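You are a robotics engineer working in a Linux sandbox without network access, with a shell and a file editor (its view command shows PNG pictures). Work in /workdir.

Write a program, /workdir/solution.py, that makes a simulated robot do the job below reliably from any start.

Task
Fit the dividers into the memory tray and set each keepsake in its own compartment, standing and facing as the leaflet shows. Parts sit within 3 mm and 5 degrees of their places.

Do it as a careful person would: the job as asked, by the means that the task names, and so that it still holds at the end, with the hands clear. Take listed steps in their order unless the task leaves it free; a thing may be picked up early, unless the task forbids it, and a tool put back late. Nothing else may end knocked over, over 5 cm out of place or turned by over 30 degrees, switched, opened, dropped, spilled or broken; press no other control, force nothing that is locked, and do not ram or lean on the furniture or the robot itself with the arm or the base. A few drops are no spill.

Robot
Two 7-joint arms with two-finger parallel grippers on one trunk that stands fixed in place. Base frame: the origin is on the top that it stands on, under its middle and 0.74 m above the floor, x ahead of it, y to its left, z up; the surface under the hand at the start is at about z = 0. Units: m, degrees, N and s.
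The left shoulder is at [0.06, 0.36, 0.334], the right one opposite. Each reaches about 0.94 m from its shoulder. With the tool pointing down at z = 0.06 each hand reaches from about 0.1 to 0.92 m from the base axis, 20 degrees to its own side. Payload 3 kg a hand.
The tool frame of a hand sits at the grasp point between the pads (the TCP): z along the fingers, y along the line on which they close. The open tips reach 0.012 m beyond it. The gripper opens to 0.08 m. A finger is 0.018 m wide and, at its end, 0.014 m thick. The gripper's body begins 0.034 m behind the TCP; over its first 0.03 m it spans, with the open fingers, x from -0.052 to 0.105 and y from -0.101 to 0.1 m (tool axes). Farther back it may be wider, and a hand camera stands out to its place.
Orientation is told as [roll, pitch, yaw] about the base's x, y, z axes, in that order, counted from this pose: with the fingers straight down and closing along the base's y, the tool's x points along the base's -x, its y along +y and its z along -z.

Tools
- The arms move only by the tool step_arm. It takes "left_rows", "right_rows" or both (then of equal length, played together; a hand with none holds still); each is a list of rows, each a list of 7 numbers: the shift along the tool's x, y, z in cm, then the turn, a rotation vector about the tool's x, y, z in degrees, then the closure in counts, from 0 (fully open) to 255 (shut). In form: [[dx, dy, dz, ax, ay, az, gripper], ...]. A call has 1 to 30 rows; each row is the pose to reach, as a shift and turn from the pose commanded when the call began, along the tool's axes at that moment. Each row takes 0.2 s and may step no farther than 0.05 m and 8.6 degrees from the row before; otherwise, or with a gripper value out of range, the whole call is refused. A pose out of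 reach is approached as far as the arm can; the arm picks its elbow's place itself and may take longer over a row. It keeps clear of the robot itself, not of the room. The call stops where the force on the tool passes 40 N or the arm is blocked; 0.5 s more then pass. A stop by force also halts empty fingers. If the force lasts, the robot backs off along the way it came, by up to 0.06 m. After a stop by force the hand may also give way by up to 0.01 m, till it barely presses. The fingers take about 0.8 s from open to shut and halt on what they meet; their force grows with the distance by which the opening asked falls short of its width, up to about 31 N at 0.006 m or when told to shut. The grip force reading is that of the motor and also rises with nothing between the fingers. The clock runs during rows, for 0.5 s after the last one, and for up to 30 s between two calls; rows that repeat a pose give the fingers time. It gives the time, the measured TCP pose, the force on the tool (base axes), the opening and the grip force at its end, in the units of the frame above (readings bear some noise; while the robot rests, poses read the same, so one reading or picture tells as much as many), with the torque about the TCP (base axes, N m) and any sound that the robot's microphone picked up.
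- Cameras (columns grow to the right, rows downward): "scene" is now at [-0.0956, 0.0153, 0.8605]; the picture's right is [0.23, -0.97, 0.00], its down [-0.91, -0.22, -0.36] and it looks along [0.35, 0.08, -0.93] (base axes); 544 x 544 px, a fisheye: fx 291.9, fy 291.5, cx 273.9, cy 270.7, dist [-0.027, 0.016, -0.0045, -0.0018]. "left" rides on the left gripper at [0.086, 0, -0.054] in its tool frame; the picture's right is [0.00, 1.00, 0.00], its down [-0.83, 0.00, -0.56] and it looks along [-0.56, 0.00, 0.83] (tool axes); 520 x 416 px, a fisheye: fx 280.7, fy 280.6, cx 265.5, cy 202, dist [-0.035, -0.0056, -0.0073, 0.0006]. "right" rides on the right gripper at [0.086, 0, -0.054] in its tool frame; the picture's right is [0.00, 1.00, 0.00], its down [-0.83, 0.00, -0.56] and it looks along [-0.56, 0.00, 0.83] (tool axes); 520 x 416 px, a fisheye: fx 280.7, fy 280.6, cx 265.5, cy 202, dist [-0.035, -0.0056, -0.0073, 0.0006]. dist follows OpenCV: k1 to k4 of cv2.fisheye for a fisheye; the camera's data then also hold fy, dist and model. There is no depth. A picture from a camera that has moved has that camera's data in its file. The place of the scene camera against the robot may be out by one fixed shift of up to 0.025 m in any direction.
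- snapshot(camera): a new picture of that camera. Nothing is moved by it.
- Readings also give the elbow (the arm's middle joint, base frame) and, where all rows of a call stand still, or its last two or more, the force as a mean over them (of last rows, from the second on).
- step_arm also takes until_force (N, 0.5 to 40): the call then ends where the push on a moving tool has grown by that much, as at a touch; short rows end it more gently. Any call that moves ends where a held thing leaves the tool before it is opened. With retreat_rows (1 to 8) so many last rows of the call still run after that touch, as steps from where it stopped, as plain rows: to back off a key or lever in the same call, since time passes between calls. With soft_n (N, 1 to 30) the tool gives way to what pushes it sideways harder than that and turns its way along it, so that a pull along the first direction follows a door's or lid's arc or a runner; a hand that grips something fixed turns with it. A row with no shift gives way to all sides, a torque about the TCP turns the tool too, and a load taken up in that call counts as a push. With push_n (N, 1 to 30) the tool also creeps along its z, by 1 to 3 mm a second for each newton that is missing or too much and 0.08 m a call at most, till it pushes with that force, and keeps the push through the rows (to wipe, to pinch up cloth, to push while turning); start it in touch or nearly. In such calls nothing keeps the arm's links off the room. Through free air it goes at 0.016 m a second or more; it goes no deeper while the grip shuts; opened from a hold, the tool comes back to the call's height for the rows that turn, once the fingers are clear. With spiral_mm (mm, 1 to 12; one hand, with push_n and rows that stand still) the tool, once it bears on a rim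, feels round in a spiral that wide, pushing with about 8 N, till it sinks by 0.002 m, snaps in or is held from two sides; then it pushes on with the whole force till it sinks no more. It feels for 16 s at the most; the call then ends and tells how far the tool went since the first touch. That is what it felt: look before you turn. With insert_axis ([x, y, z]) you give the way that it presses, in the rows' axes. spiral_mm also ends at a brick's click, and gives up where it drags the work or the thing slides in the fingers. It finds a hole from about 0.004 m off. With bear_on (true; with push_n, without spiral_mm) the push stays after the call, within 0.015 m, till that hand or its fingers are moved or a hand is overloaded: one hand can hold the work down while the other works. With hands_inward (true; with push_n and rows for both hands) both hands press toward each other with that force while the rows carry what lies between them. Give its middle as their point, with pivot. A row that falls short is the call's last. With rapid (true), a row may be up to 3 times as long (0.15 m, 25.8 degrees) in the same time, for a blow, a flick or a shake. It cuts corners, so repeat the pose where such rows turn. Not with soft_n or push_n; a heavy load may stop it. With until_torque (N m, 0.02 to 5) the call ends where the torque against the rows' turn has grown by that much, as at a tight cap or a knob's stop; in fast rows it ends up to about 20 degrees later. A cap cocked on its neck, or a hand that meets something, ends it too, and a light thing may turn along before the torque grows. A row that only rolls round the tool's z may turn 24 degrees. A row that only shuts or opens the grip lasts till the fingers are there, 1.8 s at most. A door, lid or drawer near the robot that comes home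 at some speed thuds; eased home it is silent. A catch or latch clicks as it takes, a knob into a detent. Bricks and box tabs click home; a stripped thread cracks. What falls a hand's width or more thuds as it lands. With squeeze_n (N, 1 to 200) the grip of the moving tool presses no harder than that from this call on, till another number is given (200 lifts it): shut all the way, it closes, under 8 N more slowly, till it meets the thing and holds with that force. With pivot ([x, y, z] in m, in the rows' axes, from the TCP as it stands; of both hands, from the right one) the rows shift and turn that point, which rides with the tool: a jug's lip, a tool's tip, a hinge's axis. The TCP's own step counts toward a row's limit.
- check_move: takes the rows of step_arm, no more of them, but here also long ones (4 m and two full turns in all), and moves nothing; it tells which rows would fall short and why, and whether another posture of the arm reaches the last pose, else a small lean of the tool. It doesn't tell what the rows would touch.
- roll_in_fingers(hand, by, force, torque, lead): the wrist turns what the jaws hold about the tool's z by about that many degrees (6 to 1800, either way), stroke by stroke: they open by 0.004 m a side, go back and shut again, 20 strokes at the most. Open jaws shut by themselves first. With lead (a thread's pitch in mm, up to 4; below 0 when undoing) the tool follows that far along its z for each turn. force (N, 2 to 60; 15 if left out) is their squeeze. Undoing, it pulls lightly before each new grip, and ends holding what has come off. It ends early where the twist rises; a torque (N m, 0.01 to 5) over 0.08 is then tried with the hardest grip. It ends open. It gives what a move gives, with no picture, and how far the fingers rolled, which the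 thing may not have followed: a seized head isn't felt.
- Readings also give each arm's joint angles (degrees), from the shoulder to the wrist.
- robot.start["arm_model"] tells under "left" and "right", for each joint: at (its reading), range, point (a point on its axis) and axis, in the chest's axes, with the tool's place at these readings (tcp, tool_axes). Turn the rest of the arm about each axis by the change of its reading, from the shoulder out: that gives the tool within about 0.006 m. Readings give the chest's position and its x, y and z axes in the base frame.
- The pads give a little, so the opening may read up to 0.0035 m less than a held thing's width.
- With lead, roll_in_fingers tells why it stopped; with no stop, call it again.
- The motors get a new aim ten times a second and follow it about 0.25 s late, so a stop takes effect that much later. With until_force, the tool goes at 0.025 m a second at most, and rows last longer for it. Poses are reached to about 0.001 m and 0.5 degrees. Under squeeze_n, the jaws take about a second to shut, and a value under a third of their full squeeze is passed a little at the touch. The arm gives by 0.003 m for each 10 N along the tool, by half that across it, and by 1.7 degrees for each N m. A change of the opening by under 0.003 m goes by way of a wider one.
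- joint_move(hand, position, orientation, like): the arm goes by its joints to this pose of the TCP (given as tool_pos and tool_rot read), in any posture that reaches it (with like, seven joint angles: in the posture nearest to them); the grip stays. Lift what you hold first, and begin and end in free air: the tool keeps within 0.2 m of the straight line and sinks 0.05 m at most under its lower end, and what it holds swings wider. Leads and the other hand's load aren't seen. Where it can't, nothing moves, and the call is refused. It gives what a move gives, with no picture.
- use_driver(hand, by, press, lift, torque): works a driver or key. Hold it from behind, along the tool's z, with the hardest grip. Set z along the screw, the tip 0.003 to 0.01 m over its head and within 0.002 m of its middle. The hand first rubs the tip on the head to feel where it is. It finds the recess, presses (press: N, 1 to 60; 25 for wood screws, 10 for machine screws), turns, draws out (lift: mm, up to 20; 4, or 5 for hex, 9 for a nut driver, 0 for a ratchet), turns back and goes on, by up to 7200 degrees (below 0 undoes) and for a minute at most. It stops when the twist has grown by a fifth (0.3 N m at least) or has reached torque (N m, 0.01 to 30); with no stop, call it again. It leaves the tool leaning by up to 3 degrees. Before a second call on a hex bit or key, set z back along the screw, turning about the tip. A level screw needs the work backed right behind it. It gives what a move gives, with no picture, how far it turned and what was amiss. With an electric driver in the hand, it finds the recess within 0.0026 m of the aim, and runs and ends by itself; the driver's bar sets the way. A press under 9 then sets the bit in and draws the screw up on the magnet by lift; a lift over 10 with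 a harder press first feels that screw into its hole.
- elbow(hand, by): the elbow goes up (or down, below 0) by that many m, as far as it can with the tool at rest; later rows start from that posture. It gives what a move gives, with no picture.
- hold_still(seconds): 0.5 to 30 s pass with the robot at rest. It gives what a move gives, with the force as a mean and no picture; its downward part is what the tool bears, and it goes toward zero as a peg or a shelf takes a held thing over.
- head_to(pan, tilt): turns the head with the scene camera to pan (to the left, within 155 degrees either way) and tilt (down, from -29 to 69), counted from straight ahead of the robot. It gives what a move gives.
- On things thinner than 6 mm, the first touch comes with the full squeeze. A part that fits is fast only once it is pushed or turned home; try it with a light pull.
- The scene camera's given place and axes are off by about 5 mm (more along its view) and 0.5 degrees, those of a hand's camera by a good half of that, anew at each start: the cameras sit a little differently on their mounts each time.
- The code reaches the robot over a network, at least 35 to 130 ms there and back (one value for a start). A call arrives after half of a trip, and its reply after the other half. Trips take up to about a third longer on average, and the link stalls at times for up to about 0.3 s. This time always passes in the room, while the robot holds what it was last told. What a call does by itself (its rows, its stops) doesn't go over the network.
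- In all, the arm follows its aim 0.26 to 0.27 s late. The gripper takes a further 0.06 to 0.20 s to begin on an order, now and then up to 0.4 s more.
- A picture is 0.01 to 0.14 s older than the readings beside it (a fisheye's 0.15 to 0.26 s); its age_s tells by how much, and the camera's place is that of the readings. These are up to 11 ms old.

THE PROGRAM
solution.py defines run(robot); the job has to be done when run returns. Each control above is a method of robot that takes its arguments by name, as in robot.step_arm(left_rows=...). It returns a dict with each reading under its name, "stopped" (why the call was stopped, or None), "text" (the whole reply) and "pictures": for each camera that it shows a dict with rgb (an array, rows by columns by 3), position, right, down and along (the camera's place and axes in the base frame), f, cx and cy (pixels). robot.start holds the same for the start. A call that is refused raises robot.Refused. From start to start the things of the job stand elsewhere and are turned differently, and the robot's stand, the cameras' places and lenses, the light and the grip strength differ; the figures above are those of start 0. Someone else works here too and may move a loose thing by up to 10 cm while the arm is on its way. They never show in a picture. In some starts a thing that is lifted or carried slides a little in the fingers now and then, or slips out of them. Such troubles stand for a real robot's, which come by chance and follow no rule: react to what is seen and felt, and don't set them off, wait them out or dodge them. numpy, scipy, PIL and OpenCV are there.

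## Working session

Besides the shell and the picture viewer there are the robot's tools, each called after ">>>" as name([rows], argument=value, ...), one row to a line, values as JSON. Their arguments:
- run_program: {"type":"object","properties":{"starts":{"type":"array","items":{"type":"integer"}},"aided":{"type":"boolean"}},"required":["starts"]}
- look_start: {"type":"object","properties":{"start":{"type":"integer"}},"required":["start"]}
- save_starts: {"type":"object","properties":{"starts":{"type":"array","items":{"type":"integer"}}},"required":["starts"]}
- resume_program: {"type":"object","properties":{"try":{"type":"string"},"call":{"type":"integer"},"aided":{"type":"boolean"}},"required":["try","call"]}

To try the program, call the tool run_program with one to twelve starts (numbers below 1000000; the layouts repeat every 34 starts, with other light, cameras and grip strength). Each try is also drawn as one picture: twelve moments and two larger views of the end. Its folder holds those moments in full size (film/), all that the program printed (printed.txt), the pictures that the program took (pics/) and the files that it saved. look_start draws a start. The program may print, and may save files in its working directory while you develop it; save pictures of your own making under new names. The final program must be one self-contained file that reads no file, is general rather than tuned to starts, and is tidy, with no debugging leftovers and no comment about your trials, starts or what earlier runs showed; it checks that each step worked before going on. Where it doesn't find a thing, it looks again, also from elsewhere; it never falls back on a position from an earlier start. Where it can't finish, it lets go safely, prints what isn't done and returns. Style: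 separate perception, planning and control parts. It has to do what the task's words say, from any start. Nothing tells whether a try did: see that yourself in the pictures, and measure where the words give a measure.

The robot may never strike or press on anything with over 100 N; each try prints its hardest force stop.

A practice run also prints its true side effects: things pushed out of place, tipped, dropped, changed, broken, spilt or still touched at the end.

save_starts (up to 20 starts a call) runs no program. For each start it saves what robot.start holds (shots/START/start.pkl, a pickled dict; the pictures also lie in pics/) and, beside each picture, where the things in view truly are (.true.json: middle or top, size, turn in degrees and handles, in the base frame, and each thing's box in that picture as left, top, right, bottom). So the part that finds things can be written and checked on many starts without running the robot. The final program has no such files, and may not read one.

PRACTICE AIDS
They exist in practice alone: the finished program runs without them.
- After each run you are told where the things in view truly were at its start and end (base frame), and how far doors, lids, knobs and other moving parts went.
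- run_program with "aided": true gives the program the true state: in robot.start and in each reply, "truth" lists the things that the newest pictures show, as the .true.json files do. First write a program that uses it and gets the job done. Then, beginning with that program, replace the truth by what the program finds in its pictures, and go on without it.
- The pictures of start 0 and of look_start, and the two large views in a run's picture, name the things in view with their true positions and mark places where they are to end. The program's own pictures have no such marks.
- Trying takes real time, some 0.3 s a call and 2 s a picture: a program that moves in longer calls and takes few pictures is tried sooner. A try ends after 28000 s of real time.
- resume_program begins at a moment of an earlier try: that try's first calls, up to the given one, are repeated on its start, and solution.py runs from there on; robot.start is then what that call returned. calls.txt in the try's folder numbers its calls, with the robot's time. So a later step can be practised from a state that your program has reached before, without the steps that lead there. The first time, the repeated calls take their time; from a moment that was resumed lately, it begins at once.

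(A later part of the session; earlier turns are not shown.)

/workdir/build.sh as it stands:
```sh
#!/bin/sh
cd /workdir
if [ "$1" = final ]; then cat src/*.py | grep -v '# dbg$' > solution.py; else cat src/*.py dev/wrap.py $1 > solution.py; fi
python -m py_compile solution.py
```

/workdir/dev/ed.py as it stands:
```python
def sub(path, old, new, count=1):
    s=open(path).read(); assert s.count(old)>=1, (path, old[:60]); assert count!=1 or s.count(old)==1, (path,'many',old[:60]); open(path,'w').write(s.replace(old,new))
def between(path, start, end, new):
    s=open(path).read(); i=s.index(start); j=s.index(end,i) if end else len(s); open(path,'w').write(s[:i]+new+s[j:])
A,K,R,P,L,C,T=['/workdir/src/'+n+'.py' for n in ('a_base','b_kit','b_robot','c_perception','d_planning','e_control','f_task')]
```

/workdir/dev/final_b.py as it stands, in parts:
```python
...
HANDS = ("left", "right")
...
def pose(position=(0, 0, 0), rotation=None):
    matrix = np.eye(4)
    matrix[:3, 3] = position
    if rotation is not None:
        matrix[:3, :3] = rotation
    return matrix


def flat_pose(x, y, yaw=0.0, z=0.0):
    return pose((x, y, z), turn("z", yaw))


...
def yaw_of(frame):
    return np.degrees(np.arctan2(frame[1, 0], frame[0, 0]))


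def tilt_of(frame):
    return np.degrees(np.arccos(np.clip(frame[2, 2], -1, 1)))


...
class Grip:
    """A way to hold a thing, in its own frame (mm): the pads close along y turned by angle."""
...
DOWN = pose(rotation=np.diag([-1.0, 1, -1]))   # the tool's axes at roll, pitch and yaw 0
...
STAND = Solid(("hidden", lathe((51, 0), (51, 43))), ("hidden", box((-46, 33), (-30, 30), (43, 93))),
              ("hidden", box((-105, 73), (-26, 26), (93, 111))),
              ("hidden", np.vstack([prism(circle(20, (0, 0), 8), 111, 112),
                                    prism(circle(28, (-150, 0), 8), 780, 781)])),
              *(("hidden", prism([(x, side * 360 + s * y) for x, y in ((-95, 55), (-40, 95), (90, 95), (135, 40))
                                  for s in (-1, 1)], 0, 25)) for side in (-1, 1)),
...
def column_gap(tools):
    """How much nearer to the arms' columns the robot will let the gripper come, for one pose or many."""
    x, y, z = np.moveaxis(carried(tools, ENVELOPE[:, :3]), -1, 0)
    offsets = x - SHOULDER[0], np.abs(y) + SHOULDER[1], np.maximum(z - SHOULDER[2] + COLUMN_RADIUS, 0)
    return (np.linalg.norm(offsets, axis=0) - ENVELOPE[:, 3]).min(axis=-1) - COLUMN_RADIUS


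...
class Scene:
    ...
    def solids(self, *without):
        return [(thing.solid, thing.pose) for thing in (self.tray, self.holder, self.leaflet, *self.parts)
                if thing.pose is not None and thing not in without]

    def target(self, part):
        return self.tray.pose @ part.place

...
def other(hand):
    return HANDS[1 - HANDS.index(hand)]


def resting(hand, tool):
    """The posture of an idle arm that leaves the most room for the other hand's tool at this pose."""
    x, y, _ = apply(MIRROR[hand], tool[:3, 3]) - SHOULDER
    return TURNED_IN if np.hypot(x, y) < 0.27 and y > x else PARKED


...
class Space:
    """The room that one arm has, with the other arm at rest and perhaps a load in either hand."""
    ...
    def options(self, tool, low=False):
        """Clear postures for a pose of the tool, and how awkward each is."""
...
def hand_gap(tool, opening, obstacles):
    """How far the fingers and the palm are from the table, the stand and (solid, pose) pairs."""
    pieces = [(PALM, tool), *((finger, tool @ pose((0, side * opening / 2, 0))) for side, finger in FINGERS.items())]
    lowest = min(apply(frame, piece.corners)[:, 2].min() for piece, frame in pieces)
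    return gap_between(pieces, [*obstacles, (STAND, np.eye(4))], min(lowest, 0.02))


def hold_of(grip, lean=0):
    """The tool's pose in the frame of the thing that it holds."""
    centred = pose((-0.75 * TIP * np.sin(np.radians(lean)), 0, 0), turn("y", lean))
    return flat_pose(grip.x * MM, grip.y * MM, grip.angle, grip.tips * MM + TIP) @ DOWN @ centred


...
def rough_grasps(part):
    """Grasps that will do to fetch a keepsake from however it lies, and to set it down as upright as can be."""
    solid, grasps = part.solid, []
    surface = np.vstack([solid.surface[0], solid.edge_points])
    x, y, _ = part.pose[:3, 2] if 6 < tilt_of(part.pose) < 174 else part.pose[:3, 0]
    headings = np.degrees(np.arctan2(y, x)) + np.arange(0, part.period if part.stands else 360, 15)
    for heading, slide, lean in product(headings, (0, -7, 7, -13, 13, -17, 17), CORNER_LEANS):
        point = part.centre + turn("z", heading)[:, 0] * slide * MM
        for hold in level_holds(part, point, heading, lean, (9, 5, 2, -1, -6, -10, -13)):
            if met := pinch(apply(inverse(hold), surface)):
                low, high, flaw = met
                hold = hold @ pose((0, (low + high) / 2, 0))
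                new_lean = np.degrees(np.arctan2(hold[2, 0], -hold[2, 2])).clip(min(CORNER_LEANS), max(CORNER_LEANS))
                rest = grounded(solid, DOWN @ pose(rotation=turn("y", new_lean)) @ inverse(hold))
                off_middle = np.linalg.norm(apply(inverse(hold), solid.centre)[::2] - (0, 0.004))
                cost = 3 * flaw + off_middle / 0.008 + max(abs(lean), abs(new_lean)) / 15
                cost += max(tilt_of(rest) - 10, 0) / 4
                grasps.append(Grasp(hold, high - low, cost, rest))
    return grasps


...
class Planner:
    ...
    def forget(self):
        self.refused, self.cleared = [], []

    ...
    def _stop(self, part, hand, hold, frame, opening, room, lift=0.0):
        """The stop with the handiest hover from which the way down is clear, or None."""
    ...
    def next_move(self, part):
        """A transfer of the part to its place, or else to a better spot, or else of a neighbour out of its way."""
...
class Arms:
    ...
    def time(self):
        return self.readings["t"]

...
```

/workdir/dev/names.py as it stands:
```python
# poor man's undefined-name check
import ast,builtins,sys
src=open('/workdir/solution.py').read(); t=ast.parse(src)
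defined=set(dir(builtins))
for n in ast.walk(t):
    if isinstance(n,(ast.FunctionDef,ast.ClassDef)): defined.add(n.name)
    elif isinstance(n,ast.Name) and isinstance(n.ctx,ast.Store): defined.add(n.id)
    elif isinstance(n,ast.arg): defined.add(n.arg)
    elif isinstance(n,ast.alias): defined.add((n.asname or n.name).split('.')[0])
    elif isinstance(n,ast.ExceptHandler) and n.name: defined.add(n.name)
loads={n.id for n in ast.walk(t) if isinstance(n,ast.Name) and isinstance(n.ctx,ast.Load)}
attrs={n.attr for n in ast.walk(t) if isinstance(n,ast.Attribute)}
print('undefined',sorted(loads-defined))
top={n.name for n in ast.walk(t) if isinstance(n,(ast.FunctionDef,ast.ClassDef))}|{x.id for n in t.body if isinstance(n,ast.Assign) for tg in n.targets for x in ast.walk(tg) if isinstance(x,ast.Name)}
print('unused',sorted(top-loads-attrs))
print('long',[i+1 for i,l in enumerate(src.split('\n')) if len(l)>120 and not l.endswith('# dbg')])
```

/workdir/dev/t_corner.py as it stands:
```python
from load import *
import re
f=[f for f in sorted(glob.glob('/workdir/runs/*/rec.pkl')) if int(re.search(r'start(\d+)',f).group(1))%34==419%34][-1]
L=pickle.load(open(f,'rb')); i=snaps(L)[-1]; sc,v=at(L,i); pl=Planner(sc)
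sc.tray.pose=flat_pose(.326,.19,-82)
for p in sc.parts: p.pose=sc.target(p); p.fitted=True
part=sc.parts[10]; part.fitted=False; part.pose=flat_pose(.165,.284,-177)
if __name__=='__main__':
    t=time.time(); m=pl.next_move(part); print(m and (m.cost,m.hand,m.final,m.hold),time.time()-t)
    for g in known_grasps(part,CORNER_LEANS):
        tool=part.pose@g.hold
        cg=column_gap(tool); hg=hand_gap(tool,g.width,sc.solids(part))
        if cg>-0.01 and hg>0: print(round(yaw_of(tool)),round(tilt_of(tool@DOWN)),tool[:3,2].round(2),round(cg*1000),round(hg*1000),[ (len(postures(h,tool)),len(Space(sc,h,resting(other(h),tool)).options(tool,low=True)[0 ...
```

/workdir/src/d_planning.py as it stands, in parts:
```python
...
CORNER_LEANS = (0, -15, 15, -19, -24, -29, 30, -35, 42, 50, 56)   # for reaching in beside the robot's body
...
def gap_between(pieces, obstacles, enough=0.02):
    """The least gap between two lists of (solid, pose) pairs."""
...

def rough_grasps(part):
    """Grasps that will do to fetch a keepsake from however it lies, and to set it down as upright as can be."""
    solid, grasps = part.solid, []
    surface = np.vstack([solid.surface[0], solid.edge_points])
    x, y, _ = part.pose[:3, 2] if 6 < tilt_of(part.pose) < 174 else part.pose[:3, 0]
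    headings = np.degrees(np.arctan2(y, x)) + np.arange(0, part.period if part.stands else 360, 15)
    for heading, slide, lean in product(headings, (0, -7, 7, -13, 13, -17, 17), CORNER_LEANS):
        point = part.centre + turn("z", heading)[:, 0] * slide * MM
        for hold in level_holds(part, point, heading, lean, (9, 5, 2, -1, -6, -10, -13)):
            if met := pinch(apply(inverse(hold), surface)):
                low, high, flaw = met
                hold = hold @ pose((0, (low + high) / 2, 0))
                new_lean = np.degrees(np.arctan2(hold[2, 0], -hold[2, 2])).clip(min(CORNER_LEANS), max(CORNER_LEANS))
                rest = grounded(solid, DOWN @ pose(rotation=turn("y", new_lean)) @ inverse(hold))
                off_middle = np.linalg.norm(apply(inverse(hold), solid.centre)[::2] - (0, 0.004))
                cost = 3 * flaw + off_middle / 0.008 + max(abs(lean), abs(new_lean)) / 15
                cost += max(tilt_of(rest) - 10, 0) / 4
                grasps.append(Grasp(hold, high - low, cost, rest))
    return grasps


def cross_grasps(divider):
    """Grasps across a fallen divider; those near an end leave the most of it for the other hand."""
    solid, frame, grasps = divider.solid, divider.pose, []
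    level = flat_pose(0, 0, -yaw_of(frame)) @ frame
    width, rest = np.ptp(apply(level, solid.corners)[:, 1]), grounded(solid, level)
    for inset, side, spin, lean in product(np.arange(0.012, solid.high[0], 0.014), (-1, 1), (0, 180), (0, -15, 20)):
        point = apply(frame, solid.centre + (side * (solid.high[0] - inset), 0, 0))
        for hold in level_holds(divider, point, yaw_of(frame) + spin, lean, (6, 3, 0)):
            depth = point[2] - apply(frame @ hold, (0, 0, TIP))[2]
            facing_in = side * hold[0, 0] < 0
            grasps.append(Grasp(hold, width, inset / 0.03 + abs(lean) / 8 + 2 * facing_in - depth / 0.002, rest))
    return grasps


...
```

View /workdir/pics/m.png

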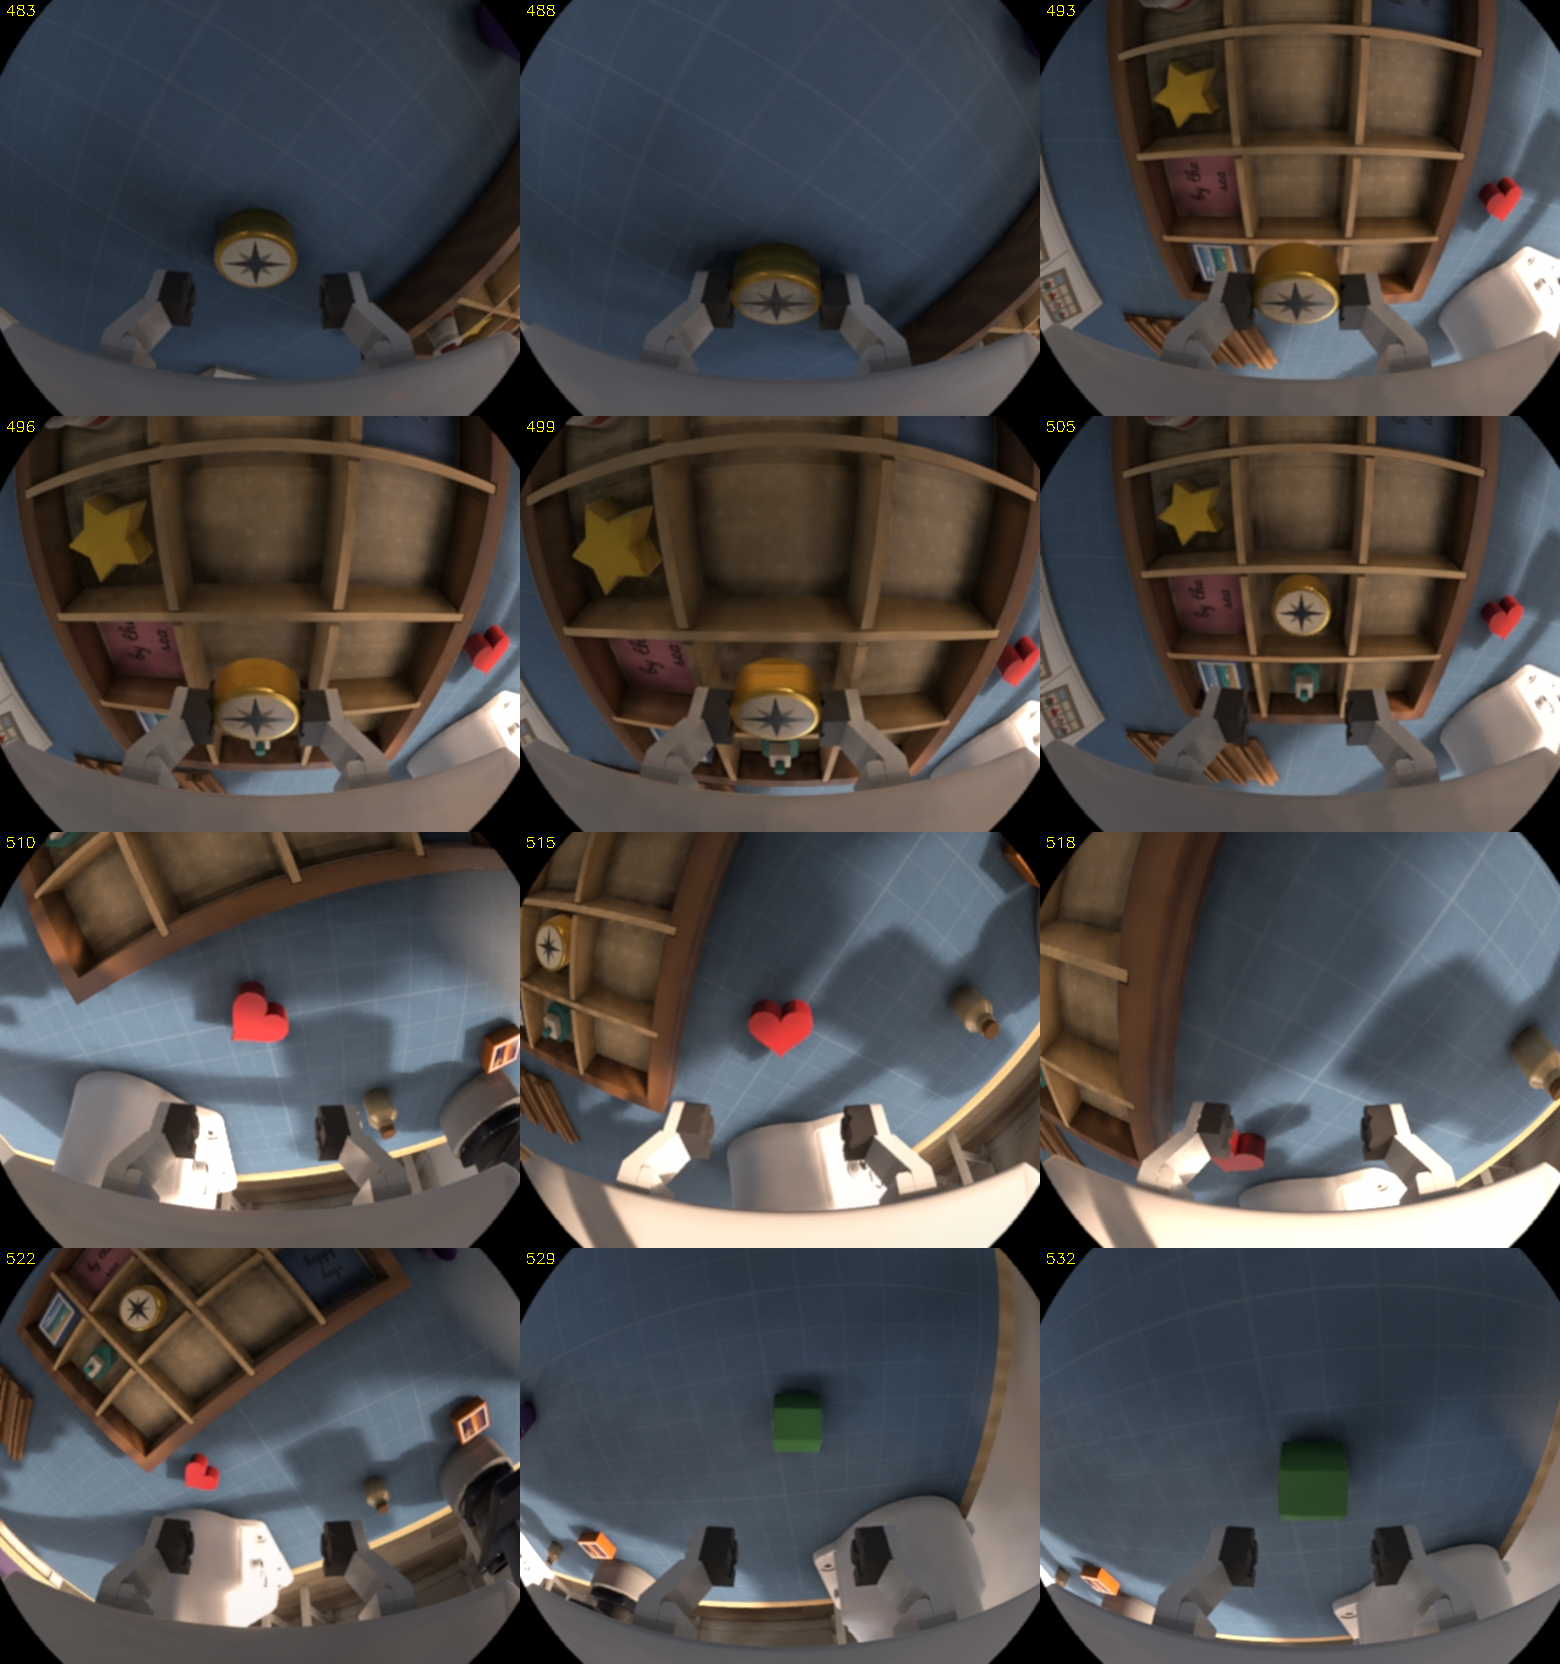

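```bash
cd /workdir/dev; export OMP_NUM_THREADS=1 OPENBLAS_NUM_THREADS=1; cat > t_c2.py <<'E'
from t_corner import *
for p in sc.parts[11:]: p.pose=None
for lean in (0,-10,-15,-19,-24,-30,15,30):
  for angle in range(0,360,15):
    hold=hold_of(Grip(0,16.5,angle),lean); tool=part.pose@hold
    cg=column_gap(tool); hg=hand_gap(tool,0,sc.solids(part))
    if cg>-0.002 and hg>0:
        st=[pl._stop(part,h,hold,part.pose,0,hg) for h in HANDS]
        print(lean,angle,round(cg*1000),round(hg*1000),[(len(Space(sc,h,resting(other(h),tool)).options(tool,low=True)[0]),s and round(s.cost,1)) for h,s in zip(HANDS,st)])
print('rough')
for g in rough_grasps(part):
    tool=part.pose@g.hold; cg=column_gap(tool)
    if cg>0:
        hg=hand_gap(tool,g.width,sc.solids(part))
        print(round(yaw_of(tool)),round(tilt_of(tool@DOWN)),(g.hold[:3,3]*1000).round(),round(cg*1000),round(hg*1000,1),round(g.cost,1),[len(Space(sc,h,resting(other(h),tool)).options(tool,low=True)[0]) for h in HANDS]) if hg>-0.001 else 0
E
python t_c2.py | head -70
```

```text
-24 315 -1 2 [(0, None), (0, None)]
-30 315 6 1 [(0, None), (41, np.float64(3.3))]
rough
-87 35 [ 0. 23. 22.] 0 1.4 8.2 [0, 28]
-72 35 [-2. 13. 27.] 0 1.5 7.7 [0, 43]
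-72 24 [-2. 18. 22.] 4 0.5 5.6 [35, 43]
-72 29 [-3. 18. 22.] 5 -0.6 6.2 [12, 45]
-57 19 [-5. 16. 22.] 2 0.0 7.4 [46, 33]
-42 19 [-4. 11. 22.] 0 1.7 4.4 [43, 31]
-42 19 [-4. 11. 19.] 0 0.4 4.1 [44, 28]
-42 19 [-4. 11. 16.] 0 -0.6 4.1 [45, 30]
-42 24 [-4. 12. 22.] 6 0.5 5.0 [27, 36]
-42 24 [-4. 12. 19.] 6 -1.0 4.6 [29, 38]
-27 24 [-8.  9. 22.] 6 0.4 6.1 [23, 31]
-27 24 [-8.  9. 19.] 6 -0.3 5.5 [24, 32]
-27 15 [-17.  11.  22.] 5 -0.2 5.6 [45, 22]
-27 19 [-17.  11.  22.] 10 -1.0 5.8 [34, 29]
```

```bash
cd /workdir/dev; export OMP_NUM_THREADS=1 OPENBLAS_NUM_THREADS=1; cmp ../solution.py final_b.py && echo same; cp -r ../src src_v11; python - <<'E'
from ed import *
sub(L,'(9, 5, 2, -1, -6, -10, -13)','(9, 5, 2, -1, -3.5, -6, -10, -13)')
E
cat > t_c3.py <<'E'
from t_corner import *
for p in sc.parts[11:]: p.pose=None; p.fitted=False
rng=np.random.default_rng(0)
for k in range(8):
    part.pose=flat_pose(.165+rng.normal()*.001*(k>0),.284+rng.normal()*.001*(k>0),-177+(k>3)*rng.uniform(0,360)); pl.forget()
    t=time.time(); m=pl.next_move(part); print(round(yaw_of(part.pose)),m and (round(m.cost,1),m.hand,m.final,(m.hold[:3,3]*1000).round(),round(tilt_of(m.hold@DOWN))),round(time.time()-t))
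E
python t_c3.py
```

```text
same
-177 (np.float64(12.3), 'right', False, array([-4., 11., 24.]), 19) 3
-177 (np.float64(11.9), 'right', False, array([-4., 11., 24.]), 19) 3
-177 None 3
-177 None 3
86 (np.float64(11.1), 'right', False, array([-6., -1., 27.]), 35) 3
18 (np.float64(12.4), 'right', False, array([15., -5., 24.]), 19) 3
-167 (np.float64(9.0), 'right', False, array([ 0.,  7., 24.]), 29) 3
56 None 3
```

```bash
cd /workdir/dev; export OMP_NUM_THREADS=1 OPENBLAS_NUM_THREADS=1; cat > t_c4.py <<'E'
import load,sys
from t_corner import *
src=open('/workdir/src/d_planning.py').read(); i=src.index('def rough_grasps'); body=src[i:src.index('def cross_grasps')]
V={'old':body.replace('-3.5, ',''),'depth':body,'fine':body.replace('360, 15)','360, 7.5)').replace('17), CORNER_LEANS)','17), CORNER_LEANS+(-17,-21.5))')}
rng=np.random.default_rng(int(sys.argv[1])); t0=time.time(); n=0
while time.time()-t0<150:
    k=rng.choice([5,6,9,10,13]); part=sc.parts[k]
    for j,p in enumerate(sc.parts): p.pose,p.fitted=(sc.target(p),True) if j<k else (None,False)
    r,a=rng.uniform(.12,.15),np.radians(rng.uniform(-70,-25))
    part.pose=flat_pose(.06+r*np.cos(a),.36+r*np.sin(a),rng.uniform(0,360))
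    if gap_between([(part.solid,part.pose)],[*sc.solids(part),(STAND,np.eye(4))],.03)<0.008: continue
    if gap_between([(part.solid,part.pose)],sc.solids(part),.03)<0.02: continue
    out=[]
    for name,code in V.items():
        exec(code,load.__dict__); pl.forget(); t=time.time(); m=pl.next_move(part)
        out.append(f'{name} {"%.0f"%m.cost if m else "NO"} T{time.time()-t:.0f}')
        if m: break
    print(part.name,round(r*1000),round(np.degrees(a)),' | '.join(out),flush=True)
E
python t_c4.py 1 > /tmp/c1.txt & python t_c4.py 2 > /tmp/c2.txt; wait; cat /tmp/c1.txt /tmp/c2.txt | grep -c .; cat /tmp/c1.txt /tmp/c2.txt | grep NO
```

```text
170
heart 121 -48 old NO T2 | depth NO T3 | fine 12 T7
sunset photo 123 -43 old NO T3 | depth NO T3 | fine 12 T8
heart 120 -54 old NO T2 | depth NO T2 | fine NO T6
heart 122 -33 old NO T2 | depth NO T3 | fine NO T6
heart 129 -37 old NO T2 | depth NO T3 | fine NO T6
heart 124 -33 old NO T2 | depth 13 T3
heart 127 -34 old NO T2 | depth NO T3 | fine NO T6
```

```bash
cd /workdir; ./build.sh final; python dev/names.py; diff solution.py dev/final_b.py; cp solution.py dev/final_c.py
```

```text
undefined []
unused ['__gt__', '__init__', 'run']
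long []
1528c1528
<         for hold in level_holds(part, point, heading, lean, (9, 5, 2, -1, -3.5, -6, -10, -13)):
---
>         for hold in level_holds(part, point, heading, lean, (9, 5, 2, -1, -6, -10, -13)):
```

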